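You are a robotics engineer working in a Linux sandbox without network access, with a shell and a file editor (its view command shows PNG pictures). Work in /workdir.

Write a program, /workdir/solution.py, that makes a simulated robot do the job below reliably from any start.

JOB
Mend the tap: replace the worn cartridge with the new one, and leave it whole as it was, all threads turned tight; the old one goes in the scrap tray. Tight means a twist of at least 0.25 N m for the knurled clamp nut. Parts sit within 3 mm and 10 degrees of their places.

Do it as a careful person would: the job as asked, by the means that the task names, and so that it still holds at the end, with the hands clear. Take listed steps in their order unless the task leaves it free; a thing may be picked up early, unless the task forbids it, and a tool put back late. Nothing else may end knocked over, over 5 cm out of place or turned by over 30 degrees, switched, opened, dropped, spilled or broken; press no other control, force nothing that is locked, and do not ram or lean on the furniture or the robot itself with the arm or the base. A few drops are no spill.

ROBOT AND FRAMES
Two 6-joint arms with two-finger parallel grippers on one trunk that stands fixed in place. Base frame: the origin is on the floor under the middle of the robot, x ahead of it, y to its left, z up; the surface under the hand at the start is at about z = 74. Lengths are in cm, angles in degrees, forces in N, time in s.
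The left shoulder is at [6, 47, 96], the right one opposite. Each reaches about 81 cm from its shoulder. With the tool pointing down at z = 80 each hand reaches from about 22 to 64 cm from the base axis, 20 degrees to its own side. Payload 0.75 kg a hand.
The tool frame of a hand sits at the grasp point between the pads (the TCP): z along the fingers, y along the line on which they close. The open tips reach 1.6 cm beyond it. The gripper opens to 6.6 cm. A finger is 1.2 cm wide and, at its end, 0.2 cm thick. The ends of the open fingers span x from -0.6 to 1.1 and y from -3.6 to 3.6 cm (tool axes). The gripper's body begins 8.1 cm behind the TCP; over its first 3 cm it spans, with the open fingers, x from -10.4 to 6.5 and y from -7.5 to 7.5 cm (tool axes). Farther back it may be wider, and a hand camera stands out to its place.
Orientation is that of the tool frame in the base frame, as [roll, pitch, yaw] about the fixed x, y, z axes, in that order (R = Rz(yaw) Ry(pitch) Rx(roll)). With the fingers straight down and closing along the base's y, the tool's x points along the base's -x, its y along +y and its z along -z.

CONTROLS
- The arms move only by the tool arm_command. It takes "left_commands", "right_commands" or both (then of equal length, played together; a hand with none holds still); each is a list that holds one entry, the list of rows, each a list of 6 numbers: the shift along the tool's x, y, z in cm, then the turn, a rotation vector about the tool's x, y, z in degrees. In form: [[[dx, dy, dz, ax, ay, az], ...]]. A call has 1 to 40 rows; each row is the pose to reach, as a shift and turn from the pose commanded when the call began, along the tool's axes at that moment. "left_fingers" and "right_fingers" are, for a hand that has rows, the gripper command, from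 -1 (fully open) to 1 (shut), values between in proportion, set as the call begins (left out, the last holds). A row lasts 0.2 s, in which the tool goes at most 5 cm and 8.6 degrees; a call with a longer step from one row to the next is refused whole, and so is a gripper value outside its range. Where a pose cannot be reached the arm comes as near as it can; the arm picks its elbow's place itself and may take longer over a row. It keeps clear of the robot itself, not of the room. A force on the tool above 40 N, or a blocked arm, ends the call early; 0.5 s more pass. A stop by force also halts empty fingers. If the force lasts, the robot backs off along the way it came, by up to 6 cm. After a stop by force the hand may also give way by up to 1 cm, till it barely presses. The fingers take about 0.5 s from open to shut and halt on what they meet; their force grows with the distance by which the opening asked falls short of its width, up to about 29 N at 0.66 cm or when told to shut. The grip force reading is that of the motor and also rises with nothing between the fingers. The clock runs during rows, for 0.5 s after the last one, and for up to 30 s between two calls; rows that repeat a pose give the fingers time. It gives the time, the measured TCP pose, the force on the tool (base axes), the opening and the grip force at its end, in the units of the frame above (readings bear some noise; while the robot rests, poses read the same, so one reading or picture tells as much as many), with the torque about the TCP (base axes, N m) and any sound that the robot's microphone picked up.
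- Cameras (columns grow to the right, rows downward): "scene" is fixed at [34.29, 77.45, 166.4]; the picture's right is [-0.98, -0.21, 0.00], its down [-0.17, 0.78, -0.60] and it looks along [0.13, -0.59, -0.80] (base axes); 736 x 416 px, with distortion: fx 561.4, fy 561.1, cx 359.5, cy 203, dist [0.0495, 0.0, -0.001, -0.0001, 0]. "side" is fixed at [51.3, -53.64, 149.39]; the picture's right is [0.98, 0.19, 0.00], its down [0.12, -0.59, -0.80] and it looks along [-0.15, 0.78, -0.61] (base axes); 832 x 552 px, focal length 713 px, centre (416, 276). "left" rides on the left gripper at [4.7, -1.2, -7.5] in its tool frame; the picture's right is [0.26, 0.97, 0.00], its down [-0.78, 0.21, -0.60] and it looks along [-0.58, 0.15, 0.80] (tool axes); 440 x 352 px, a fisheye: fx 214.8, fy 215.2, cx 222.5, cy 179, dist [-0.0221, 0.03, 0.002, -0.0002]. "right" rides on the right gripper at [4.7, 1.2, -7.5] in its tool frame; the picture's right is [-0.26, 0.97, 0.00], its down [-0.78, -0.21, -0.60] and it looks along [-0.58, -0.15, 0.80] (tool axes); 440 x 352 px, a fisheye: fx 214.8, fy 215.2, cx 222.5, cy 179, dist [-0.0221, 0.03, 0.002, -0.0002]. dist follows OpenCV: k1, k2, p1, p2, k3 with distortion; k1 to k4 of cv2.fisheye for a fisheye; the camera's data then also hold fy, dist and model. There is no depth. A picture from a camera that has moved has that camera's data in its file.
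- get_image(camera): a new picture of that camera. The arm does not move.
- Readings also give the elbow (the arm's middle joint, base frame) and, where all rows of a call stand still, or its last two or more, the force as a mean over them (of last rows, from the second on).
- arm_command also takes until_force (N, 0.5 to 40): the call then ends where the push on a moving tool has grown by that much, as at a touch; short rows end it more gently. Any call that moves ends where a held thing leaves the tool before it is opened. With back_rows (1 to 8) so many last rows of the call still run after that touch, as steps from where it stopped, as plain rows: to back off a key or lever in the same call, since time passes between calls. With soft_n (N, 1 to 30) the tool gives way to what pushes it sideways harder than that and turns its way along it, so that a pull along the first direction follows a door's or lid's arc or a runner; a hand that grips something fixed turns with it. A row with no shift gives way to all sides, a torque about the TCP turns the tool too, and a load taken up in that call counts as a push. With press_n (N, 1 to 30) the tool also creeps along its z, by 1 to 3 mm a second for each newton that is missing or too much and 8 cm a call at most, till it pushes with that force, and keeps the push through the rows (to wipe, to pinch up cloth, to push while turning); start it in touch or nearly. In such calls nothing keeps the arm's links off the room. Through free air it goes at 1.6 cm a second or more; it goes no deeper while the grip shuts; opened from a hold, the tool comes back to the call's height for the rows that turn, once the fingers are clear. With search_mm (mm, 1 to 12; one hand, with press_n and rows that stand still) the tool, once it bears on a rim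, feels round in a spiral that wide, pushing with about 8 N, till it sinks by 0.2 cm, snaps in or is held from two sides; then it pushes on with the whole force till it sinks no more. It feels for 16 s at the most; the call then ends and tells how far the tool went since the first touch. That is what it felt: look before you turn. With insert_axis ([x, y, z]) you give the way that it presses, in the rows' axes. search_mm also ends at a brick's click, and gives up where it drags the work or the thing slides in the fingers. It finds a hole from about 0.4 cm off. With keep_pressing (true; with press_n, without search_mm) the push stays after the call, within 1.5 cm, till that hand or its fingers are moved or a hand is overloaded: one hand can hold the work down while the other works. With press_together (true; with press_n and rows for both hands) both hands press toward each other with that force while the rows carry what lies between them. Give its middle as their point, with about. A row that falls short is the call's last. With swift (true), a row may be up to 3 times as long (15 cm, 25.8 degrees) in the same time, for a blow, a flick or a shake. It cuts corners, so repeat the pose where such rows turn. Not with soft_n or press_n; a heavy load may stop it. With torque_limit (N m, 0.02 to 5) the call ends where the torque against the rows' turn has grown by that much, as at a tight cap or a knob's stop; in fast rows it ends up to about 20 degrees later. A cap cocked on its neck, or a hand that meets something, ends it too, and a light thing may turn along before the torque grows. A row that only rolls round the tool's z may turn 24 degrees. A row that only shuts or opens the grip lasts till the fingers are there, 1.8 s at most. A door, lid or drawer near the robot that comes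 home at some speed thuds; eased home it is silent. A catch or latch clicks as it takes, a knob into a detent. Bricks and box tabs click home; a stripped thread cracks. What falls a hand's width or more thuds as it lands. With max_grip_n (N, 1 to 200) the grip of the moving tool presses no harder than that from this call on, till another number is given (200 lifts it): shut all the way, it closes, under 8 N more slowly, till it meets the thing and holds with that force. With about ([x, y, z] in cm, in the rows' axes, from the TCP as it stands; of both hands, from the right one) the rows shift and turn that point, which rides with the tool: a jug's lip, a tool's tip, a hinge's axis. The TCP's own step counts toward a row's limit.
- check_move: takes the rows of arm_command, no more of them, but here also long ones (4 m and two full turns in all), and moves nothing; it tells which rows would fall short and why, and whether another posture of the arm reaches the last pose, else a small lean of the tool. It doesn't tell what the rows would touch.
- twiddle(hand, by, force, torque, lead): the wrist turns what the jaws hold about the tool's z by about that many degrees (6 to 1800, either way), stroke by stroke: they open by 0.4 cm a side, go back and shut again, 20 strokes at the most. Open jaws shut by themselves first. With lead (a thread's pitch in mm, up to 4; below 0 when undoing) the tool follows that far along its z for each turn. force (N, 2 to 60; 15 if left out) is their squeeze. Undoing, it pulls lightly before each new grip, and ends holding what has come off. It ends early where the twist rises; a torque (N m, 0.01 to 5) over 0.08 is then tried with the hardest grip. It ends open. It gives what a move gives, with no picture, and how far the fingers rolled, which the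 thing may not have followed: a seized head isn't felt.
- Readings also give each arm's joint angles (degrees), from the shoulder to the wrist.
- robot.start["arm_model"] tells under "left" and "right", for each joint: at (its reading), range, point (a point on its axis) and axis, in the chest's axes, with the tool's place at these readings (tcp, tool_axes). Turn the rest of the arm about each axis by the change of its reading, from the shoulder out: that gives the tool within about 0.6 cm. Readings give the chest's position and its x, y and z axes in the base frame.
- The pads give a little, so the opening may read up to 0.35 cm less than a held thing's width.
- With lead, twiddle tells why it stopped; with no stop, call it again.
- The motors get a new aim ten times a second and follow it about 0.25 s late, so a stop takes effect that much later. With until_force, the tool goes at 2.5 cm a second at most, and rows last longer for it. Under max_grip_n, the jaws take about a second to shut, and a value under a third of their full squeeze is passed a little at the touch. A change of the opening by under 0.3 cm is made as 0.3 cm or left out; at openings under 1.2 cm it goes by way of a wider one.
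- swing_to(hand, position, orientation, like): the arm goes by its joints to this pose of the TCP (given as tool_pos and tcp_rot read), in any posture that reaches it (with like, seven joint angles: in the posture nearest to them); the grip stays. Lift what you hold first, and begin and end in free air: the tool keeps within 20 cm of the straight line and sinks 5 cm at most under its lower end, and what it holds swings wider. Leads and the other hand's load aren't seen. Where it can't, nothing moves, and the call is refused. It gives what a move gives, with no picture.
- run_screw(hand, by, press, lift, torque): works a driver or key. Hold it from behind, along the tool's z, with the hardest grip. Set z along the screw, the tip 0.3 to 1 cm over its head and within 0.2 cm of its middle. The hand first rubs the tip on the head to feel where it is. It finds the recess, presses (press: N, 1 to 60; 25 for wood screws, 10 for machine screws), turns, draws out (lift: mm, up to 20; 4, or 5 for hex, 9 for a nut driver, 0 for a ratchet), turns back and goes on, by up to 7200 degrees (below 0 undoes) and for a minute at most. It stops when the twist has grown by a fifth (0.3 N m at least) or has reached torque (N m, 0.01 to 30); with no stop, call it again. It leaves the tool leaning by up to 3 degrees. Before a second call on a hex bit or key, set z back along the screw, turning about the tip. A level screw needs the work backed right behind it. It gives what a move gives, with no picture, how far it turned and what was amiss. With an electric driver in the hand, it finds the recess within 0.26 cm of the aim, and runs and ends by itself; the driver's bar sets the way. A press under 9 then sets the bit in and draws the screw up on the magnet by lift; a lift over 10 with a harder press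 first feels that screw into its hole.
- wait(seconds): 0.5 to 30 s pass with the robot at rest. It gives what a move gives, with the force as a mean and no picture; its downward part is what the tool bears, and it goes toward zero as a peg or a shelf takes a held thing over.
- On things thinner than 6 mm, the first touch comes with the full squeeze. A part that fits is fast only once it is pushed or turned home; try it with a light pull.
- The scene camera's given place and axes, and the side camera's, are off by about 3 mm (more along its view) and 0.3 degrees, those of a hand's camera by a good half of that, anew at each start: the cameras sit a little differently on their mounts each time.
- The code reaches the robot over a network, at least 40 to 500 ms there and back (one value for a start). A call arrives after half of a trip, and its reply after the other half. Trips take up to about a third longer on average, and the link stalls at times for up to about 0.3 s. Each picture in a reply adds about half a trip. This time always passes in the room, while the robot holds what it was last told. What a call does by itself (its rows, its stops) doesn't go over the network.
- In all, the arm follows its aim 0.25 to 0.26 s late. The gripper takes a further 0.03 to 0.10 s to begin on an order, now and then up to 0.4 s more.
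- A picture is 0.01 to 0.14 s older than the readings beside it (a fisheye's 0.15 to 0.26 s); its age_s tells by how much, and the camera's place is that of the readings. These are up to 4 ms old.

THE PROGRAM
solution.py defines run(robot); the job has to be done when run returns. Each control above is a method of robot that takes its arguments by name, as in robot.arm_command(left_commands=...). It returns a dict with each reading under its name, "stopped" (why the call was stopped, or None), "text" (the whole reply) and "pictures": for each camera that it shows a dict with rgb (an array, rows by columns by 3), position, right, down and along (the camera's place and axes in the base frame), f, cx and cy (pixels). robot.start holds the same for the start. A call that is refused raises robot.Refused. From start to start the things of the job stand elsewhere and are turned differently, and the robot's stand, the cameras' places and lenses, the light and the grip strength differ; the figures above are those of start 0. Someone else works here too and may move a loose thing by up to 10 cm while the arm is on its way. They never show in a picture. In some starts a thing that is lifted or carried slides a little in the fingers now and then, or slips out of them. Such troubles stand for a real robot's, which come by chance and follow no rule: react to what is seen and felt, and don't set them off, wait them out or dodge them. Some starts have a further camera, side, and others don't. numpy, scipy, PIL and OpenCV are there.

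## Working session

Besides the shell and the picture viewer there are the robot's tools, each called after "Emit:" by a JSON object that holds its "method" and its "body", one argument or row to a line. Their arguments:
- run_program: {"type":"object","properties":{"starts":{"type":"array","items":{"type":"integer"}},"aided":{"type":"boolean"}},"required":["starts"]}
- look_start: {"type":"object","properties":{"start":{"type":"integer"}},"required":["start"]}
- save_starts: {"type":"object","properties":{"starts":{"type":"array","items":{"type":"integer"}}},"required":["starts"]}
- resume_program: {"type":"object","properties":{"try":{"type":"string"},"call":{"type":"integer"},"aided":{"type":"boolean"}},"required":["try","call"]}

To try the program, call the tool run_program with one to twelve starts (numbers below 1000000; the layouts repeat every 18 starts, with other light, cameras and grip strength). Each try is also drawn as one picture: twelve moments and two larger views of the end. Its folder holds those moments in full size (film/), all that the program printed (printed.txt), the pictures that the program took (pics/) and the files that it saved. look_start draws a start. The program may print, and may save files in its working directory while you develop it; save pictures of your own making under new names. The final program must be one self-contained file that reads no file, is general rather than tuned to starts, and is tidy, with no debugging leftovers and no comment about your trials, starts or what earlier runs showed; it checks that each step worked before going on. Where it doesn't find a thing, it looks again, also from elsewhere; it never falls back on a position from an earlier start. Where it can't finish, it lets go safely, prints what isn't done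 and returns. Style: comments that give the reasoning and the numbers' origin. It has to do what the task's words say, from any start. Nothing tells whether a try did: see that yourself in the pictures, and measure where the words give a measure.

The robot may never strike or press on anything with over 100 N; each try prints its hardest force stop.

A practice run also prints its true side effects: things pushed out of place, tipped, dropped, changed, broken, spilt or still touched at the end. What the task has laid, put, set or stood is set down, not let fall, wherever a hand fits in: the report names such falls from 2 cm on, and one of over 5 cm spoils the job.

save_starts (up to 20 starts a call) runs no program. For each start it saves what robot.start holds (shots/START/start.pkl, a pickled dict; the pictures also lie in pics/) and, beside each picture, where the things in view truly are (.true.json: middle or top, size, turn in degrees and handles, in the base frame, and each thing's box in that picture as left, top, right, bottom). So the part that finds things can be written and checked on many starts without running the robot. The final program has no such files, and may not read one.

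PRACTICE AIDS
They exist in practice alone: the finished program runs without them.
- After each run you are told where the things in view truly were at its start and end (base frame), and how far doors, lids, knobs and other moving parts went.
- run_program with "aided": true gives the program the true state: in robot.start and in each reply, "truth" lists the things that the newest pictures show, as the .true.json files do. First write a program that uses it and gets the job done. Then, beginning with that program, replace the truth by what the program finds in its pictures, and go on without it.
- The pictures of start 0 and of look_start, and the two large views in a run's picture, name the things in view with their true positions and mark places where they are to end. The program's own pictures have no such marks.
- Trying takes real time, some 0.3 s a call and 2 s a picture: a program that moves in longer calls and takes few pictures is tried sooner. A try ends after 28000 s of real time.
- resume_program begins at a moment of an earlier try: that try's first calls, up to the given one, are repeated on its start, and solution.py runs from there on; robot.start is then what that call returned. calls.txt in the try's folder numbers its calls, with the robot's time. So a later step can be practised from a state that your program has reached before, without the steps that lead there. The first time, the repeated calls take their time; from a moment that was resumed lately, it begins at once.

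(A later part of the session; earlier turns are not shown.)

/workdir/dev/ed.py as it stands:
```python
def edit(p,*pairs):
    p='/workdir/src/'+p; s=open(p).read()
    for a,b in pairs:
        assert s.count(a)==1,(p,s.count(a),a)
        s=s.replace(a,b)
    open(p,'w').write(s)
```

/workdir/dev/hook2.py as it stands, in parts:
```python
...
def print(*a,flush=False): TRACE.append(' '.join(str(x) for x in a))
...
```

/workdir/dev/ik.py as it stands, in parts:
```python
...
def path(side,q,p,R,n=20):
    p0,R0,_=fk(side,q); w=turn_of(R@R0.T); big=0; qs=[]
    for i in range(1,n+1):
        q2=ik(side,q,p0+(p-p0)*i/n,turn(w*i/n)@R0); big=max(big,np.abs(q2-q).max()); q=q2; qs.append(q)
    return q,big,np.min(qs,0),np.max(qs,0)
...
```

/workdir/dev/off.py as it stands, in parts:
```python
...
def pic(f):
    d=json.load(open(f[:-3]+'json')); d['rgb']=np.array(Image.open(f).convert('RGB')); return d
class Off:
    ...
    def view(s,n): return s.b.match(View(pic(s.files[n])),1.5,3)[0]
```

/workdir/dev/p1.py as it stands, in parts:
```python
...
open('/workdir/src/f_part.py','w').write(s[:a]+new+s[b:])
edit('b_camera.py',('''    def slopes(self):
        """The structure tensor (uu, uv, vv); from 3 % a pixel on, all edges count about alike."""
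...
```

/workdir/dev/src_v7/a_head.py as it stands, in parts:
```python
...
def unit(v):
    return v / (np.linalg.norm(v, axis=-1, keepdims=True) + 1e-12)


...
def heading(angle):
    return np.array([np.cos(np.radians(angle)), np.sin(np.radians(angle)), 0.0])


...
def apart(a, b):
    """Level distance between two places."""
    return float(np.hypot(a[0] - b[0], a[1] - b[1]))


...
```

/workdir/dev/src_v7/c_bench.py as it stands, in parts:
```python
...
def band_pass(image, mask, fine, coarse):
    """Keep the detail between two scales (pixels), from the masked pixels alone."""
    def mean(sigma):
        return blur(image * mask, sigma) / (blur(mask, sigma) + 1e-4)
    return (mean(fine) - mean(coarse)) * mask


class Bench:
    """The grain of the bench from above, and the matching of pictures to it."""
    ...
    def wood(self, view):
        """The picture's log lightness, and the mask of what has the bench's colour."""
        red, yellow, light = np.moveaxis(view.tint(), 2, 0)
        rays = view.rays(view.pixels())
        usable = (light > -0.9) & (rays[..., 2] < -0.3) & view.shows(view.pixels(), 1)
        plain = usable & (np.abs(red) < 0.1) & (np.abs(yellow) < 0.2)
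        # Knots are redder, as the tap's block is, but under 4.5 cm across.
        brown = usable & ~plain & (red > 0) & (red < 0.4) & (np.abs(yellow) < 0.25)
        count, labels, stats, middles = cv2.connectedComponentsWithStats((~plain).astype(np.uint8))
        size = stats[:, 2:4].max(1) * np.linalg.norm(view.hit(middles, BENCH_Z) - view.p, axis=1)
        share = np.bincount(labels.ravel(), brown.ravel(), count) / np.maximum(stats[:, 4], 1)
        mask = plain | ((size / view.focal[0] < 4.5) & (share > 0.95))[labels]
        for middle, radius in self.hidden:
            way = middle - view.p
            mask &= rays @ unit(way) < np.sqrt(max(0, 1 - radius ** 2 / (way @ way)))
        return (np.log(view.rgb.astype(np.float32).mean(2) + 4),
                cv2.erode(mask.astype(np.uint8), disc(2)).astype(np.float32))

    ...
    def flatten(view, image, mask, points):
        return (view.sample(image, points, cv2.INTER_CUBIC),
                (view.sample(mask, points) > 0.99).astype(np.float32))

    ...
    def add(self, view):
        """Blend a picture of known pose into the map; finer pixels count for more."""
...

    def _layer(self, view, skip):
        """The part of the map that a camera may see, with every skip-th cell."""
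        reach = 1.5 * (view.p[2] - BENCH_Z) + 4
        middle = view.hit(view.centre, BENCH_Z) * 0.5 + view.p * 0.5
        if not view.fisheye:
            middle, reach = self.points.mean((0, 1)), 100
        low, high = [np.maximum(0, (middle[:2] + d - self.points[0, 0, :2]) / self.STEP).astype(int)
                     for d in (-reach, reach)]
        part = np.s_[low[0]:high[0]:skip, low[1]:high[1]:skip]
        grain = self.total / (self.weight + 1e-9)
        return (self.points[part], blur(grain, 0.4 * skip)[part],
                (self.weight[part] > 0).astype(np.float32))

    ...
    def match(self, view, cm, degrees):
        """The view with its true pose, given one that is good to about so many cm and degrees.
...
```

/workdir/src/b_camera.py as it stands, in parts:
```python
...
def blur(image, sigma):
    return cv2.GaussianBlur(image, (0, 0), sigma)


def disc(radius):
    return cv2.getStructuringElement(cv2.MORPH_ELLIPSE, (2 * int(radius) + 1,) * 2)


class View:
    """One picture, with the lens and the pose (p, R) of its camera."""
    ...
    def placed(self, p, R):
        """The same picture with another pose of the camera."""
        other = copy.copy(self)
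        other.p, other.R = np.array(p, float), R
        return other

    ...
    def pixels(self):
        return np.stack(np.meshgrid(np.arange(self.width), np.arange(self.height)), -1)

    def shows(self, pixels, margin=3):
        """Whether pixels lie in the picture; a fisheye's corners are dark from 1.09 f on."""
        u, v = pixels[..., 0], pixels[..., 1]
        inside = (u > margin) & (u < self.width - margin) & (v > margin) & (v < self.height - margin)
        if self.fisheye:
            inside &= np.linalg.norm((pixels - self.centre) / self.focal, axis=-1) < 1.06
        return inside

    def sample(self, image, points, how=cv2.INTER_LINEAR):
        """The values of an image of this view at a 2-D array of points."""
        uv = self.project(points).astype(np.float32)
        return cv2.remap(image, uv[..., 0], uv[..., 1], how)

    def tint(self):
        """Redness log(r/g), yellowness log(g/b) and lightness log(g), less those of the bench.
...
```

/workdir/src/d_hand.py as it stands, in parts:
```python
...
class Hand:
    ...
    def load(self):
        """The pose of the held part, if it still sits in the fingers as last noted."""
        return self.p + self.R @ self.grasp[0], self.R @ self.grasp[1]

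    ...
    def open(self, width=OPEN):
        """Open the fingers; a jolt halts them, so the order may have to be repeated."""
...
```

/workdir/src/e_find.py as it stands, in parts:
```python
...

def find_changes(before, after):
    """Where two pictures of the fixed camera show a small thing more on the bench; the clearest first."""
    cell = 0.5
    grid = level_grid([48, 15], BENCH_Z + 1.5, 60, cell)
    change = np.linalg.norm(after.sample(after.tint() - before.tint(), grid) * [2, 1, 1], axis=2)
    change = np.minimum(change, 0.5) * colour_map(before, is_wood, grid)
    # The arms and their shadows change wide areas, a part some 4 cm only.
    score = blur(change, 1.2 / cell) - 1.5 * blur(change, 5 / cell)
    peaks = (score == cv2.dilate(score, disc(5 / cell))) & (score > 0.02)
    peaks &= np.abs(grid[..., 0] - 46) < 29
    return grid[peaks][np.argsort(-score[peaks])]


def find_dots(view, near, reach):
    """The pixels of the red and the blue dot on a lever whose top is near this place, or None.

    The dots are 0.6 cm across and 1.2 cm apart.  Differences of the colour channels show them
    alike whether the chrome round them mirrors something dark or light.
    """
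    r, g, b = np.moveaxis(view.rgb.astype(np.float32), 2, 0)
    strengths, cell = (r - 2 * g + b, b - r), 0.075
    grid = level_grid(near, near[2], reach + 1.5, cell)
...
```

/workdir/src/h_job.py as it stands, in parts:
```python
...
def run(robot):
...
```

```bash
cd /workdir && cp -r src dev/src_v8 && cat > dev/p6.py <<'EOF'
from ed import edit
import re
edit('b_camera.py',
('''    def sample(self, image, points, how=cv2.INTER_LINEAR):
''','''    def passes(self, balls):
        """The mask of the pixels whose rays miss some balls, given as (middle, radius)."""
        rays, mask = self.rays(self.pixels()), np.ones((self.height, self.width), bool)
        for middle, radius in balls:
            way = middle - self.p
            mask &= rays @ unit(way) < np.sqrt(max(0, 1 - radius ** 2 / (way @ way)))
        return mask

    def sample(self, image, points, how=cv2.INTER_LINEAR):
'''))
edit('c_bench.py',
('''        mask = plain | ((size / view.focal[0] < 4.5) & (share > 0.95))[labels]
        for middle, radius in self.hidden:
            way = middle - view.p
            mask &= rays @ unit(way) < np.sqrt(max(0, 1 - radius ** 2 / (way @ way)))
''','''        mask = (plain | ((size / view.focal[0] < 4.5) & (share > 0.95))[labels]) & view.passes(self.hidden)
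'''),
('''    def _layer(self, view, skip):
''','''    def strangers(self, view, known):
        """Where a picture shows a small thing that is neither on the map nor one of the known balls.

        The clearest come first.  The robot, which is dark and large, is left out.
        """
        _, labels, stats, _ = cv2.connectedComponentsWithStats(np.uint8(view.tint()[..., 2] < -0.7))
        robot = cv2.dilate(np.uint8((stats[labels, 4] > 3000) & (labels > 0)), disc(6)) > 0
        free = ~robot & view.shows(view.pixels(), 5) & view.passes(self.hidden + known)
        points, grain, mapped = self._layer(view, 4)
        cell, (image, wood) = 4 * self.STEP, self.flatten(view, *self.wood(view), points)
        seen = mapped * (view.sample(np.float32(free), points) > 0.99)
        misfit = np.abs(band_pass(image, seen, 0.4, 2.0 / cell) - band_pass(grain, seen, 0.1, 2.0 / cell))
        strange = seen * np.maximum(1 - wood, np.minimum(1, misfit / 0.15))
        # Shadows change wide areas, a part some 4 cm only.
        score = blur(strange, 1.2 / cell) - 1.5 * blur(strange, 5 / cell)
        peaks = (score == cv2.dilate(score, disc(4 / cell))) & (score > 0.1)
        self.dbg = score, points
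        return points[peaks][np.argsort(-score[peaks])]

    def _layer(self, view, skip):
'''))
s=open('/workdir/src/e_find.py').read()
a=s.index('def find_changes'); b=s.index('def find_dots')
open('/workdir/src/e_find.py','w').write(s[:a]+s[b:])
EOF
cd dev && python3 p6.py && cat > t61.py <<'EOF'
from off import *
from multiprocessing import Pool
import os
NAME={'lever':'tap lever','shroud':'chrome shroud','clamp':'knurled clamp nut','pressure':'pressure ring','worn':'worn cartridge','new':'new cartridge'}
def one(run):
    L=pickle.load(open(run+'/log.pkl','rb')); idx=[i for i,l in enumerate(L) if l['tag'].split(' ')[0] in('seek','drop')]
    if not idx: return []
    cache='/tmp/off_'+run.split('/')[-1]+'.pkl'
    if os.path.exists(cache):
        views,hidden,tap=pickle.load(open(cache,'rb')); b=Bench(); b.hidden=hidden
        for p,a,R in views: b.add(View(p).placed(a,R))
    else:
        o=Off(run.split('/')[-1]); b=o.b; tap=o.tap
        sc=sorted(glob.glob(run+'/pics/*_scene.png'))[:2][::-1]+[o.files[n] for n in sorted(o.files)[1:7]]
        pickle.dump(([(pic(f),v.p,v.R) for f,v in zip(sc,b.views)],b.hidden,tap),open(cache,'wb'))
    out=[]; T={}
    for i,l in enumerate(L):
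        for t in l['truth'] or []: T[t['name']]=t
        if i not in idx: continue
        name=NAME[l['tag'].split(' ')[1]]; t=[t for t in l['truth'] or [] if t['name']==name]
        if l['p'][2]<92: continue
        v=b.match(view(l),0.3,1)[0]; known=[]
        for n,u in T.items():
            if n!=name and n in NAME.values():
                c=np.array(u['centre'],float); known.append((c,4.5 if 'cartr' in n else 3.5))
                if n=='tap lever': known+=[(c+3.5*s*heading(u['yaw']+90),3.5) for s in(-1,1)]
        P=b.strangers(v,known); sc,pts=b.dbg; S=[sc[np.unravel_index(np.linalg.norm(pts-p,axis=2).argmin(),sc.shape)] for p in P]
        c=np.array(t[0]['centre'],float) if t and t[0]['centre'][2]<80 else None
        d=[apart(p,c) if c is not None else 99 for p in P]; k=[j for j,x in enumerate(d) if x<5]
        out.append('%s %d %s %s | %s | false %s'%(run[-11:],i,name[-8:],'t%d off %.0f'%(t[0]['tilt'],apart(c,l['p'])) if c is not None else '-', 'rank %d sc %.2f d %.1f'%(k[0],S[k[0]],d[k[0]]) if k else 'MISS' if c is not None else '',[(int(p[0]),int(p[1]),round(float(s),2)) for p,s,x in zip(P,S,d) if x>=5][:3]))
    for f in sorted(glob.glob(run+'/pics/*_scene.png'))[2:4]:
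        v=View(pic(f)).placed(b.views[0].p,b.views[0].R); P=b.strangers(v,[]); sc,pts=b.dbg
        out.append('%s SCENE %s %s'%(run[-11:],f[-13:-10],[(int(p[0]),int(p[1]),round(float(sc[np.unravel_index(np.linalg.norm(pts-p,axis=2).argmin(),sc.shape)]),2)) for p in P[:9]]))
    return out
if __name__=='__main__':
    for o in Pool(4).map(one,sorted(glob.glob('/workdir/runs/044*')+glob.glob('/workdir/runs/041*')),1):
        for l in o: print(l)
EOF
nproc; time python3 t61.py > t61.txt; cat t61.txt | cut -c1-170
```

```text
2
/041_start0 7 ap lever t0 off 9 | rank 2 sc 0.44 d 3.6 | false [(42, 4, 0.51), (75, 35, 0.47), (57, 29, 0.4)]
/041_start0 10 ap lever t90 off 11 | rank 2 sc 0.46 d 3.8 | false [(42, 3, 0.53), (75, 36, 0.5), (87, 26, 0.38)]
/041_start0 12 e shroud t0 off 4 | rank 4 sc 0.38 d 1.6 | false [(56, 28, 0.61), (88, 25, 0.57), (75, 36, 0.5)]
/041_start0 15 e shroud t0 off 9 | rank 5 sc 0.38 d 0.4 | false [(88, 26, 0.59), (42, 40, 0.55), (57, 28, 0.49)]
/041_start0 18 e shroud t0 off 27 | rank 3 sc 0.49 d 4.2 | false [(39, 2, 0.58), (88, 26, 0.57), (42, 40, 0.55)]
/041_start0 21 lamp nut t0 off 8 | rank 3 sc 0.46 d 2.4 | false [(56, 28, 0.62), (87, 26, 0.56), (75, 35, 0.47)]
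/041_start0 24 lamp nut t0 off 6 | rank 3 sc 0.43 d 0.4 | false [(87, 26, 0.61), (75, 36, 0.49), (57, 28, 0.49)]
/041_start0 28 lamp nut t180 off 13 | MISS | false [(88, 26, 0.57), (57, 28, 0.55), (40, 3, 0.54)]
/041_start0 29 lamp nut t180 off 7 | rank 6 sc 0.38 d 2.0 | false [(58, 16, 0.54), (91, 51, 0.43), (42, 38, 0.43)]
/041_start0 30 lamp nut t180 off 2 | rank 5 sc 0.36 d 2.2 | false [(75, 36, 0.52), (58, 19, 0.46), (42, 39, 0.45)]
/041_start0 31 lamp nut t180 off 2 | rank 5 sc 0.38 d 2.2 | false [(75, 36, 0.51), (42, 38, 0.47), (45, 15, 0.42)]
/041_start0 37 ure ring t0 off 5 | rank 2 sc 0.55 d 0.7 | false [(88, 26, 0.57), (56, 28, 0.56), (75, 36, 0.49)]
/041_start0 40 ure ring t0 off 4 | rank 2 sc 0.53 d 0.4 | false [(87, 26, 0.61), (56, 28, 0.56), (75, 36, 0.49)]
/041_start1 7 ap lever t180 off 10 | rank 1 sc 0.48 d 2.1 | false [(78, 29, 0.56), (63, 23, 0.35), (34, 28, 0.25)]
/041_start1 8 ap lever t180 off 2 | rank 3 sc 0.39 d 3.9 | false [(50, 12, 0.56), (72, 14, 0.5), (78, 30, 0.49)]
/041_start1 9 ap lever t180 off 3 | rank 2 sc 0.41 d 3.8 | false [(51, 11, 0.56), (78, 30, 0.48), (49, 20, 0.27)]
/041_start1 10 ap lever t180 off 7 | rank 0 sc 0.45 d 2.3 | false [(67, 13, 0.45), (61, 22, 0.35), (91, 75, 0.32)]
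/041_start1 15 e shroud t90 off 21 | MISS | false [(78, 29, 0.53), (65, 30, 0.43), (32, 29, 0.32)]
/041_start1 16 e shroud t90 off 9 | rank 3 sc 0.44 d 3.4 | false [(50, 13, 0.51), (78, 30, 0.47), (86, 49, 0.46)]
/041_start1 17 e shroud t90 off 4 | rank 2 sc 0.45 d 1.2 | false [(78, 29, 0.53), (91, 1, 0.5), (86, 48, 0.42)]
/041_start1 18 e shroud t90 off 0 | rank 2 sc 0.49 d 1.0 | false [(79, 29, 0.54), (63, 16, 0.53), (91, 48, 0.25)]
/041_start1 21 lamp nut - |  | false [(78, 29, 0.56), (39, 39, 0.55), (32, 29, 0.29)]
/041_start1 23 ure ring - |  | false [(78, 29, 0.54), (44, 39, 0.46), (38, 39, 0.45)]
/041_start1 SCENE 155 [(85, -13, 0.48), (78, 29, 0.47), (83, 49, 0.44), (75, 47, 0.43), (91, -16, 0.42), (91, 51, 0.4), (54, 37, 0.32), (64, 27, 0.31), (70, 29, 0.31)]
/041_start1 SCENE 179 [(85, -13, 0.49), (78, 29, 0.47), (83, 49, 0.44), (75, 46, 0.42), (91, -16, 0.42), (91, 51, 0.4), (70, 29, 0.32), (64, 27, 0.3), (58, 12, 0.29)]
041_start10 7 ap lever t180 off 6 | rank 4 sc 0.44 d 2.8 | false [(91, 5, 0.61), (66, 8, 0.56), (57, 17, 0.52)]
041_start10 8 ap lever t180 off 5 | rank 0 sc 0.45 d 3.3 | false [(26, 24, 0.39), (46, 7, 0.23), (19, 57, 0.19)]
041_start10 9 ap lever t180 off 3 | rank 1 sc 0.44 d 4.0 | false [(66, 7, 0.65), (25, 25, 0.41), (71, 30, 0.36)]
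041_start10 10 ap lever t180 off 5 | rank 0 sc 0.45 d 3.8 | false [(72, 22, 0.37), (29, 24, 0.24), (19, 58, 0.22)]
041_start10 16 e shroud t0 off 5 | rank 5 sc 0.44 d 0.3 | false [(91, 68, 0.59), (91, 5, 0.58), (66, 9, 0.54)]
041_start10 19 e shroud - |  | false [(91, 5, 0.59), (66, 8, 0.54), (91, 69, 0.53)]
041_start10 22 lamp nut - |  | false [(91, 69, 0.58), (91, 5, 0.58), (66, 9, 0.53)]
041_start10 24 ure ring - |  | false [(91, 5, 0.59), (91, 68, 0.53), (66, 8, 0.53)]
041_start10 SCENE 128 [(45, 26, 0.55), (30, -21, 0.49), (79, -17, 0.47), (44, 11, 0.46), (86, -20, 0.46), (58, -1, 0.44), (71, 19, 0.41), (60, -11, 0.39), (23, 25, 0.38)]
041_start10 SCENE 180 [(45, 26, 0.55), (58, -1, 0.5), (30, -21, 0.49), (79, -17, 0.47), (44, 11, 0.47), (86, -21, 0.46), (71, 19, 0.42), (23, 25, 0.39), (57, 23, 0.38)]
041_start11 7 ap lever t0 off 10 | rank 3 sc 0.42 d 3.1 | false [(55, -5, 0.67), (45, 15, 0.45), (84, 23, 0.42)]
041_start11 10 ap lever t0 off 7 | rank 3 sc 0.41 d 3.3 | false [(56, -5, 0.59), (45, 14, 0.52), (84, 23, 0.42)]
041_start11 13 ap lever t0 off 7 | rank 3 sc 0.41 d 3.2 | false [(56, -6, 0.56), (45, 15, 0.51), (84, 23, 0.42)]
/041_start2 7 ap lever t90 off 19 | rank 0 sc 0.45 d 4.1 | false [(46, 15, 0.42), (68, 30, 0.31), (89, 67, 0.21)]
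/041_start2 9 e shroud - |  | false [(40, 28, 0.5), (59, 52, 0.43), (45, 15, 0.38)]
/041_start2 12 lamp nut - |  | false [(46, 16, 0.54), (40, 28, 0.53), (39, 43, 0.52)]
/041_start2 14 ure ring - |  | false [(40, 28, 0.53), (46, 16, 0.51), (59, 52, 0.43)]
/041_start2 SCENE 076 [(58, 58, 0.47), (87, 75, 0.44), (69, 22, 0.43), (52, 5, 0.39), (56, 37, 0.37), (44, 37, 0.36), (53, 18, 0.36), (45, 19, 0.35), (56, 50, 0.3)]
/041_start2 SCENE 130 [(58, 58, 0.47), (87, 75, 0.44), (69, 22, 0.43), (52, 5, 0.39), (56, 37, 0.36), (53, 18, 0.36), (45, 19, 0.35), (56, 50, 0.3), (37, 49, 0.28)]
/041_start3 7 ap lever t0 off 9 | rank 2 sc 0.41 d 3.6 | false [(91, 17, 0.54), (72, 32, 0.51), (91, 2, 0.39)]
/041_start3 10 ap lever t180 off 7 | rank 3 sc 0.34 d 4.1 | false [(91, 16, 0.56), (91, 8, 0.56), (72, 32, 0.54)]
/041_start3 11 ap lever t180 off 11 | rank 1 sc 0.48 d 4.6 | false [(59, 21, 0.48), (64, 16, 0.2), (22, 30, 0.19)]
/041_start3 12 ap lever t180 off 11 | MISS | false [(59, 21, 0.54), (38, 43, 0.45), (72, 32, 0.42)]
/041_start3 13 ap lever t180 off 4 | MISS | false [(72, 32, 0.53), (82, 75, 0.47), (37, 43, 0.43)]
/041_start3 19 e shroud t0 off 4 | rank 6 sc 0.35 d 2.3 | false [(66, 14, 0.54), (91, 17, 0.54), (72, 32, 0.51)]
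/041_start3 22 e shroud t180 off 19 | rank 2 sc 0.52 d 3.2 | false [(91, 16, 0.54), (72, 32, 0.53), (57, 23, 0.48)]
/041_start3 23 e shroud t180 off 7 | rank 0 sc 0.43 d 0.7 | false [(16, 60, 0.3), (65, 37, 0.13), (37, 46, 0.13)]
/041_start3 24 e shroud t180 off 0 | rank 1 sc 0.34 d 3.9 | false [(83, 71, 0.43), (83, 52, 0.28), (25, 29, 0.24)]
/041_start3 25 e shroud t180 off 1 | rank 0 sc 0.34 d 3.4 | false [(64, 36, 0.16), (45, 34, 0.11)]
/041_start3 32 lamp nut t0 off 4 | rank 4 sc 0.49 d 1.0 | false [(66, 15, 0.56), (91, 17, 0.54), (57, 23, 0.51)]
/041_start3 35 lamp nut t134 off 9 | rank 3 sc 0.48 d 2.6 | false [(91, 16, 0.54), (72, 32, 0.51), (57, 23, 0.49)]
/041_start3 36 lamp nut t134 off 3 | rank 0 sc 0.45 d 3.2 | false [(46, 16, 0.38), (16, 61, 0.35), (87, 54, 0.35)]
/041_start3 37 lamp nut t134 off 8 | rank 4 sc 0.42 d 1.7 | false [(47, 7, 0.57), (72, 31, 0.55), (91, 16, 0.54)]
/041_start3 38 lamp nut t134 off 2 | rank 2 sc 0.45 d 2.0 | false [(72, 32, 0.55), (91, 16, 0.54), (67, 9, 0.38)]
/041_start3 44 ure ring t180 off 6 | rank 1 sc 0.57 d 0.9 | false [(66, 14, 0.58), (91, 17, 0.54), (72, 32, 0.54)]
/041_start3 45 ure ring t180 off 1 | rank 0 sc 0.56 d 0.6 | false [(89, 3, 0.55), (57, 24, 0.52), (67, 16, 0.43)]
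/041_start3 46 ure ring t180 off 4 | rank 1 sc 0.57 d 0.9 | false [(57, 26, 0.57), (49, -7, 0.52), (90, 54, 0.51)]
/041_start3 47 ure ring t180 off 5 | rank 0 sc 0.59 d 1.2 | false [(74, 51, 0.49), (45, 16, 0.48), (89, 2, 0.47)]
/041_start4 7 ap lever t0 off 8 | rank 4 sc 0.41 d 4.0 | false [(56, 16, 0.54), (80, 20, 0.49), (91, -16, 0.47)]
/041_start4 10 ap lever t0 off 7 | rank 4 sc 0.41 d 3.7 | false [(56, 16, 0.54), (80, 20, 0.5), (90, -16, 0.47)]
/041_start4 13 ap lever t0 off 7 | rank 4 sc 0.41 d 4.1 | false [(56, 16, 0.53), (80, 20, 0.49), (90, -16, 0.48)]
/041_start4 15 e shroud t90 off 17 | rank 3 sc 0.41 d 4.2 | false [(80, 20, 0.54), (45, 3, 0.49), (91, 50, 0.46)]
/041_start4 16 e shroud t90 off 5 | rank 1 sc 0.48 d 0.7 | false [(80, 20, 0.51), (87, 51, 0.44), (86, 68, 0.35)]
/041_start4 17 e shroud t90 off 4 | rank 2 sc 0.49 d 0.5 | false [(86, 50, 0.56), (80, 20, 0.54), (86, 68, 0.33)]
/041_start4 18 e shroud t90 off 7 | rank 0 sc 0.47 d 2.1 | false [(86, 49, 0.46), (86, 65, 0.29), (66, 14, 0.17)]
/041_start4 25 lamp nut t180 off 6 | rank 2 sc 0.46 d 0.4 | false [(80, 20, 0.53), (45, 3, 0.5), (89, 50, 0.41)]
/041_start4 26 lamp nut t180 off 5 | rank 1 sc 0.45 d 0.3 | false [(80, 20, 0.52), (86, 49, 0.39), (27, 23, 0.33)]
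/041_start4 27 lamp nut t180 off 8 | rank 1 sc 0.40 d 0.8 | false [(80, 20, 0.52), (86, 49, 0.39), (26, 23, 0.26)]
/041_start4 28 lamp nut t180 off 7 | rank 0 sc 0.53 d 0.4 | false [(86, 68, 0.41), (81, 47, 0.39), (56, 15, 0.36)]
/041_start4 34 ure ring - |  | false [(38, 41, 0.59), (86, 68, 0.54), (86, 49, 0.53)]
/041_start4 SCENE 240 [(84, 47, 0.58), (80, 20, 0.51), (41, -9, 0.47), (45, 5, 0.45), (71, 7, 0.43), (91, -16, 0.4), (58, 8, 0.37), (55, 16, 0.36), (77, 45, 0.35)]
/041_start5 7 ap lever t180 off 14 | rank 3 sc 0.42 d 3.0 | false [(66, 7, 0.52), (57, 16, 0.49), (45, -16, 0.44)]
/041_start5 8 ap lever t180 off 3 | rank 0 sc 0.43 d 4.5 | false [(71, 14, 0.42), (83, 28, 0.4), (86, -11, 0.37)]
/041_start5 9 ap lever t180 off 4 | rank 4 sc 0.44 d 4.0 | false [(76, -20, 0.63), (60, 10, 0.53), (87, -10, 0.51)]
/041_start5 10 ap lever t180 off 5 | rank 3 sc 0.44 d 3.0 | false [(81, -13, 0.65), (58, 9, 0.59), (71, -21, 0.48)]
/041_start5 13 e shroud t0 off 5 | rank 3 sc 0.41 d 2.7 | false [(57, 16, 0.58), (91, -11, 0.56), (66, 7, 0.46)]
/041_start5 16 e shroud t90 off 2 | rank 3 sc 0.45 d 1.7 | false [(57, 16, 0.58), (66, 7, 0.5), (91, -10, 0.49)]
/041_start5 17 e shroud t90 off 2 | rank 4 sc 0.44 d 1.7 | false [(88, 66, 0.62), (57, 18, 0.52), (66, 7, 0.45)]
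/041_start5 18 e shroud t90 off 7 | rank 2 sc 0.46 d 3.3 | false [(51, -11, 0.59), (81, 61, 0.52), (71, 25, 0.32)]
/041_start5 19 e shroud t90 off 8 | rank 4 sc 0.44 d 3.2 | false [(52, 4, 0.56), (57, 18, 0.53), (77, -17, 0.48)]
/041_start5 26 lamp nut t0 off 4 | rank 1 sc 0.45 d 0.9 | false [(45, 5, 0.52), (83, 28, 0.39), (71, 25, 0.33)]
/041_start5 29 lamp nut t0 off 2 | rank 0 sc 0.46 d 1.3 | false [(44, 5, 0.41), (71, 24, 0.38), (83, 27, 0.34)]
/041_start5 32 lamp nut t180 off 3 | rank 0 sc 0.48 d 0.7 | false [(45, 5, 0.48), (83, 28, 0.37), (71, 25, 0.34)]
/041_start5 33 lamp nut t180 off 0 | rank 2 sc 0.45 d 1.1 | false [(71, 14, 0.49), (49, -10, 0.46), (71, 24, 0.37)]
/041_start5 34 lamp nut t180 off 1 | rank 5 sc 0.45 d 1.1 | false [(46, 4, 0.58), (88, 68, 0.58), (66, 4, 0.5)]
/041_start5 35 lamp nut t180 off 6 | rank 2 sc 0.44 d 0.7 | false [(66, 6, 0.55), (57, 16, 0.53), (71, 14, 0.38)]
/041_start5 41 ure ring t0 off 10 | rank 1 sc 0.53 d 1.2 | false [(45, 5, 0.58), (83, 28, 0.39), (71, 24, 0.34)]
/041_start6 7 ap lever t0 off 16 | rank 1 sc 0.46 d 3.3 | false [(82, 18, 0.5), (42, 4, 0.45), (84, 30, 0.41)]
/041_start6 10 ap lever t180 off 7 | rank 1 sc 0.46 d 3.9 | false [(82, 19, 0.49), (43, 3, 0.41), (84, 30, 0.38)]
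/041_start6 11 ap lever t180 off 3 | rank 2 sc 0.41 d 4.9 | false [(87, 66, 0.56), (57, 26, 0.47), (74, 15, 0.41)]
/041_start6 12 ap lever t180 off 4 | rank 3 sc 0.46 d 4.4 | false [(57, 27, 0.6), (83, 18, 0.55), (29, 1, 0.5)]
/041_start6 13 ap lever t180 off 6 | rank 2 sc 0.47 d 4.4 | false [(25, -11, 0.52), (57, 27, 0.51), (61, -11, 0.41)]
/041_start6 19 e shroud - |  | false [(46, 7, 0.45), (45, 17, 0.41), (81, 38, 0.4)]
/041_start6 22 lamp nut - |  | false [(46, 15, 0.43), (81, 38, 0.42), (61, 48, 0.37)]
/041_start6 SCENE 131 [(77, -9, 0.5), (82, 19, 0.48), (45, 35, 0.44), (56, 8, 0.44), (57, 33, 0.38), (45, 18, 0.34), (53, 18, 0.32), (37, 43, 0.32), (48, 1, 0.29)]
/041_start6 SCENE 183 [(77, -9, 0.5), (82, 19, 0.48), (45, 35, 0.44), (56, 8, 0.44), (59, 52, 0.42), (57, 33, 0.38), (45, 18, 0.34), (53, 18, 0.33), (37, 43, 0.32)]
041_start62 8 ap lever t0 off 8 | rank 1 sc 0.45 d 4.0 | false [(56, 17, 0.55), (80, 11, 0.36), (81, 20, 0.35)]
041_start62 11 ap lever t0 off 8 | rank 1 sc 0.45 d 4.0 | false [(56, 17, 0.54), (80, 11, 0.37), (81, 20, 0.35)]
041_start62 14 ap lever t180 off 10 | rank 1 sc 0.48 d 3.4 | false [(56, 17, 0.59), (79, 8, 0.47), (81, 20, 0.35)]
041_start62 15 ap lever t180 off 4 | rank 2 sc 0.40 d 4.2 | false [(52, 6, 0.53), (72, -8, 0.45), (79, 10, 0.3)]
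041_start62 16 ap lever t180 off 7 | rank 1 sc 0.42 d 4.0 | false [(57, 20, 0.53), (56, 6, 0.38), (72, -7, 0.37)]
041_start62 17 ap lever t180 off 7 | rank 3 sc 0.41 d 3.9 | false [(57, 18, 0.46), (71, 7, 0.45), (71, -18, 0.43)]
041_start62 23 e shroud t0 off 8 | rank 2 sc 0.47 d 0.8 | false [(56, 17, 0.54), (72, 5, 0.53), (85, 69, 0.41)]
041_start62 26 e shroud t0 off 7 | rank 1 sc 0.47 d 0.3 | false [(56, 18, 0.5), (73, 5, 0.43), (79, 8, 0.42)]
041_start62 29 e shroud t180 off 21 | rank 1 sc 0.52 d 3.7 | false [(56, 18, 0.52), (79, 10, 0.46), (81, 20, 0.35)]
041_start62 30 e shroud t180 off 2 | rank 3 sc 0.32 d 3.1 | false [(86, 53, 0.5), (86, 67, 0.4), (81, 20, 0.4)]
041_start62 31 e shroud t180 off 8 | rank 2 sc 0.37 d 2.7 | false [(43, 15, 0.49), (79, 10, 0.47), (81, 20, 0.36)]
041_start62 32 e shroud t180 off 1 | rank 3 sc 0.31 d 3.1 | false [(79, 10, 0.52), (86, 52, 0.4), (87, 66, 0.39)]
041_start62 39 lamp nut - |  | false [(79, 10, 0.46), (56, 17, 0.44), (57, 26, 0.4)]
041_start62 41 ure ring - |  | false [(42, 27, 0.57), (79, 10, 0.45), (56, 17, 0.43)]
041_start62 SCENE 264 [(78, -33, 0.51), (66, 0, 0.48), (79, 10, 0.47), (60, 47, 0.46), (45, 26, 0.38), (23, -7, 0.34), (26, 29, 0.31), (59, 25, 0.31), (19, -18, 0.29)]
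041_start62 SCENE 289 [(78, -33, 0.51), (66, 0, 0.48), (79, 10, 0.47), (60, 47, 0.46), (23, -7, 0.34), (26, 29, 0.32), (59, 25, 0.31), (70, 27, 0.29), (19, -18, 0.29)]
041_start63 7 ap lever t0 off 7 | rank 3 sc 0.41 d 3.3 | false [(85, 5, 0.55), (57, 16, 0.55), (69, 18, 0.44)]
041_start63 10 ap lever t0 off 7 | rank 3 sc 0.41 d 3.2 | false [(85, 5, 0.53), (57, 17, 0.5), (69, 19, 0.47)]
041_start63 13 ap lever t0 off 7 | rank 3 sc 0.41 d 3.7 | false [(85, 5, 0.55), (57, 17, 0.46), (69, 18, 0.45)]
041_start63 15 e shroud t0 off 4 | rank 2 sc 0.43 d 2.0 | false [(90, 26, 0.55), (85, 49, 0.44), (71, 22, 0.32)]
041_start63 18 e shroud t90 off 15 | rank 1 sc 0.49 d 4.3 | false [(89, 26, 0.58), (85, 49, 0.44), (87, 65, 0.22)]
041_start63 19 e shroud t90 off 7 | rank 0 sc 0.56 d 1.3 | false [(60, 9, 0.55), (45, 20, 0.5), (91, 25, 0.35)]
041_start63 20 e shroud t90 off 1 | rank 0 sc 0.56 d 1.4 | false [(44, 6, 0.51), (70, 20, 0.5), (91, 25, 0.37)]
041_start63 21 e shroud t90 off 0 | rank 0 sc 0.57 d 1.5 | false [(61, 7, 0.52), (46, 19, 0.52), (83, 35, 0.47)]
041_start63 28 lamp nut t0 off 4 | rank 1 sc 0.49 d 0.8 | false [(90, 26, 0.55), (85, 49, 0.45), (71, 22, 0.32)]
041_start63 31 lamp nut t180 off 12 | rank 2 sc 0.40 d 0.4 | false [(89, 26, 0.58), (85, 48, 0.44), (87, 65, 0.22)]
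041_start63 32 lamp nut t180 off 8 | rank 0 sc 0.52 d 0.2 | false [(91, 25, 0.51), (85, 47, 0.41), (86, 66, 0.26)]
041_start63 33 lamp nut t180 off 1 | rank 0 sc 0.46 d 0.4 | false [(45, 38, 0.23), (79, 45, 0.19), (64, 75, 0.16)]
041_start63 34 lamp nut t180 off 4 | rank 1 sc 0.45 d 0.6 | false [(85, 46, 0.52), (71, 22, 0.26), (48, 39, 0.19)]
041_start63 40 ure ring t0 off 4 | rank 0 sc 0.57 d 0.7 | false [(88, 26, 0.55), (85, 49, 0.45), (88, 65, 0.36)]
041_start63 43 ure ring t0 off 7 | rank 0 sc 0.58 d 0.5 | false [(88, 26, 0.44), (85, 49, 0.44), (62, 7, 0.3)]
/044_start0 22 lamp nut - |  | false [(67, 24, 0.52), (91, -19, 0.47), (88, 28, 0.4)]
/044_start0 23 lamp nut - |  | false [(43, 19, 0.54), (91, 52, 0.49), (75, 35, 0.47)]
/044_start0 24 lamp nut - |  | false [(75, 24, 0.42), (75, 36, 0.41), (85, 53, 0.4)]
/044_start0 25 lamp nut - |  | false [(44, 18, 0.4), (55, 16, 0.39), (88, -16, 0.36)]
/044_start0 26 lamp nut - |  | false [(79, 55, 0.58), (66, 23, 0.44), (88, 28, 0.39)]
/044_start0 27 lamp nut - |  | false [(56, 19, 0.53), (51, 34, 0.44), (43, 18, 0.42)]
/044_start0 28 lamp nut - |  | false [(56, 28, 0.52), (75, 36, 0.47), (82, 54, 0.42)]
/044_start0 29 lamp nut - |  | false [(75, 35, 0.51), (66, 27, 0.49), (60, 27, 0.43)]
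/044_start0 30 lamp nut - |  | false [(90, 52, 0.51), (91, -6, 0.47), (75, 35, 0.46)]
/044_start0 SCENE 146 [(44, 17, 0.52), (75, 36, 0.5), (91, -7, 0.44), (30, 45, 0.42), (57, 19, 0.42), (65, 18, 0.42), (19, 17, 0.4), (75, 24, 0.4), (47, 49, 0.39)]
/044_start1 14 ap lever t0 off 32 | rank 6 sc 0.15 d 4.1 | false [(50, 12, 0.53), (79, 30, 0.49), (91, 2, 0.41)]
/044_start1 15 ap lever t0 off 45 | MISS | false [(78, 47, 0.53), (50, 24, 0.43), (82, 1, 0.38)]
/044_start1 16 ap lever t0 off 20 | rank 3 sc 0.43 d 2.8 | false [(62, 16, 0.54), (50, 18, 0.45), (50, 24, 0.45)]
/044_start1 17 ap lever t0 off 29 | rank 2 sc 0.31 d 2.0 | false [(62, 23, 0.56), (79, 29, 0.56), (32, 29, 0.3)]
/044_start1 18 ap lever t0 off 36 | MISS | false [(79, 29, 0.52), (62, 15, 0.49), (84, -4, 0.35)]
/044_start1 19 ap lever t0 off 43 | MISS | false [(59, 12, 0.45), (84, 0, 0.39), (49, 23, 0.35)]
/044_start1 20 ap lever t0 off 16 | rank 1 sc 0.38 d 2.3 | false [(51, 9, 0.42), (42, 69, 0.35), (79, 32, 0.33)]
/044_start1 22 ap lever t0 off 44 | MISS | false [(48, -16, 0.66), (72, 18, 0.51), (79, 28, 0.45)]
/044_start1 25 ap lever t0 off 28 | MISS | false [(73, 7, 0.39), (86, 65, 0.39), (61, 21, 0.3)]
/044_start1 SCENE 057 [(79, 29, 0.52), (86, -14, 0.51), (51, 30, 0.46), (76, 47, 0.44), (84, 49, 0.43), (91, 51, 0.39), (64, 28, 0.33), (58, 12, 0.31), (71, 29, 0.31)]
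/044_start1 SCENE 314 [(79, 29, 0.51), (86, -14, 0.51), (75, 47, 0.44), (84, 49, 0.43), (91, 51, 0.39), (64, 28, 0.33), (58, 12, 0.31), (71, 29, 0.31), (42, 70, 0.29)]
044_start10 SCENE 219 [(30, -22, 0.52), (79, -16, 0.47), (86, -20, 0.46), (58, -1, 0.44), (44, 10, 0.44), (71, 19, 0.44), (57, 23, 0.38), (60, -11, 0.37), (29, 37, 0.36)]
044_start10 SCENE 232 [(30, -22, 0.53), (79, -17, 0.47), (86, -20, 0.45), (58, -1, 0.44), (44, 10, 0.44), (71, 19, 0.44), (57, 23, 0.38), (60, -11, 0.38), (29, 37, 0.36)]
044_start12 30 ure ring - |  | false [(76, 53, 0.56), (69, 24, 0.51), (46, 17, 0.43)]
044_start12 31 ure ring - |  | false [(44, 19, 0.55), (91, 52, 0.5), (76, 36, 0.48)]
044_start12 32 ure ring - |  | false [(79, 54, 0.44), (76, 37, 0.42), (43, 15, 0.24)]
044_start12 33 ure ring - |  | false [(80, 70, 0.57), (89, -16, 0.55), (45, 18, 0.44)]
044_start12 34 ure ring - |  | false [(76, 54, 0.46), (68, 23, 0.44), (57, 24, 0.4)]
044_start12 35 ure ring - |  | false [(88, -15, 0.55), (56, 21, 0.53), (45, 19, 0.48)]
044_start12 36 ure ring - |  | false [(56, 28, 0.53), (76, 36, 0.51), (78, 53, 0.47)]
044_start12 37 ure ring - |  | false [(45, 20, 0.58), (76, 35, 0.47), (75, 54, 0.45)]
044_start12 38 ure ring - |  | false [(91, 53, 0.54), (77, 36, 0.51), (66, 18, 0.46)]
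044_start12 SCENE 186 [(76, 36, 0.51), (41, 42, 0.5), (68, 18, 0.49), (85, 56, 0.42), (31, 21, 0.41), (26, -38, 0.38), (74, -37, 0.35), (44, 9, 0.3), (77, 55, 0.29)]
/044_start2 SCENE 259 [(69, 22, 0.43), (52, 5, 0.4), (87, 74, 0.39), (56, 37, 0.38), (53, 18, 0.36), (29, 50, 0.33), (39, 61, 0.32), (40, 27, 0.28), (44, 36, 0.28)]
/044_start2 SCENE 297 [(69, 22, 0.43), (52, 5, 0.4), (87, 74, 0.39), (56, 37, 0.38), (53, 18, 0.37), (29, 49, 0.33), (39, 61, 0.32), (40, 27, 0.28), (44, 36, 0.28)]
/044_start4 18 e shroud t90 off 39 | rank 6 sc 0.15 d 4.2 | false [(58, 11, 0.54), (54, 24, 0.49), (45, 8, 0.35)]
/044_start4 21 e shroud t90 off 17 | rank 5 sc 0.29 d 3.2 | false [(80, 23, 0.5), (72, 9, 0.44), (56, 18, 0.41)]
/044_start4 23 e shroud t90 off 30 | MISS | false [(44, 20, 0.51), (53, 7, 0.45), (46, 8, 0.42)]
/044_start4 24 e shroud t90 off 10 | rank 3 sc 0.49 d 1.7 | false [(44, 4, 0.54), (80, 20, 0.53), (88, 51, 0.5)]
/044_start4 25 e shroud t90 off 14 | rank 2 sc 0.48 d 2.4 | false [(56, 18, 0.58), (79, 19, 0.48), (87, -25, 0.45)]
/044_start4 26 e shroud t90 off 24 | MISS | false [(71, 10, 0.58), (58, 11, 0.5), (80, 21, 0.49)]
/044_start4 27 e shroud t90 off 28 | rank 8 sc 0.16 d 4.0 | false [(84, -34, 0.52), (55, 23, 0.42), (45, 8, 0.41)]
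/044_start4 28 e shroud t90 off 2 | rank 2 sc 0.51 d 0.8 | false [(88, 52, 0.59), (80, 21, 0.52), (73, 6, 0.46)]
/044_start4 29 e shroud t90 off 27 | MISS | false [(72, 14, 0.51), (83, 40, 0.41), (61, 14, 0.39)]
/044_start4 30 e shroud t90 off 21 | MISS | false [(81, 23, 0.53), (62, 4, 0.41), (88, 53, 0.4)]
/044_start4 SCENE 087 [(84, 47, 0.57), (80, 21, 0.53), (41, -9, 0.48), (45, 5, 0.46), (71, 7, 0.43), (91, -16, 0.4), (58, 8, 0.36), (55, 16, 0.36), (77, 45, 0.35)]
/044_start5 53 lamp nut t180 off 12 | rank 5 sc 0.32 d 3.0 | false [(29, -19, 0.67), (52, 4, 0.61), (57, 18, 0.54)]
/044_start5 54 lamp nut t180 off 21 | MISS | false [(50, -29, 0.58), (61, -20, 0.53), (56, 6, 0.49)]
/044_start5 55 lamp nut t180 off 14 | rank 2 sc 0.40 d 2.5 | false [(51, -3, 0.66), (85, 48, 0.47), (84, 27, 0.39)]
/044_start5 56 lamp nut t180 off 8 | rank 0 sc 0.55 d 1.1 | false [(57, 18, 0.54), (81, 62, 0.54), (61, -21, 0.53)]
/044_start5 SCENE 375 [(79, -19, 0.5), (45, 25, 0.41), (57, 21, 0.39), (71, 15, 0.37), (35, 43, 0.36), (45, 33, 0.35), (73, 6, 0.32), (21, 26, 0.3), (52, -12, 0.27)]
/044_start8 SCENE 266 [(80, 10, 0.47), (84, 0, 0.45), (34, 24, 0.4), (46, 26, 0.4), (65, 0, 0.39), (69, -2, 0.39), (58, 24, 0.38), (37, 13, 0.32), (70, 26, 0.32)]
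/044_start8 SCENE 272 [(80, 10, 0.47), (84, 0, 0.45), (46, 26, 0.41), (34, 24, 0.4), (65, 0, 0.39), (69, -2, 0.39), (58, 24, 0.38), (37, 13, 0.32), (45, 11, 0.32)]
real	4m54.044s
user	9m20.045s
sys	0m20.890s
```

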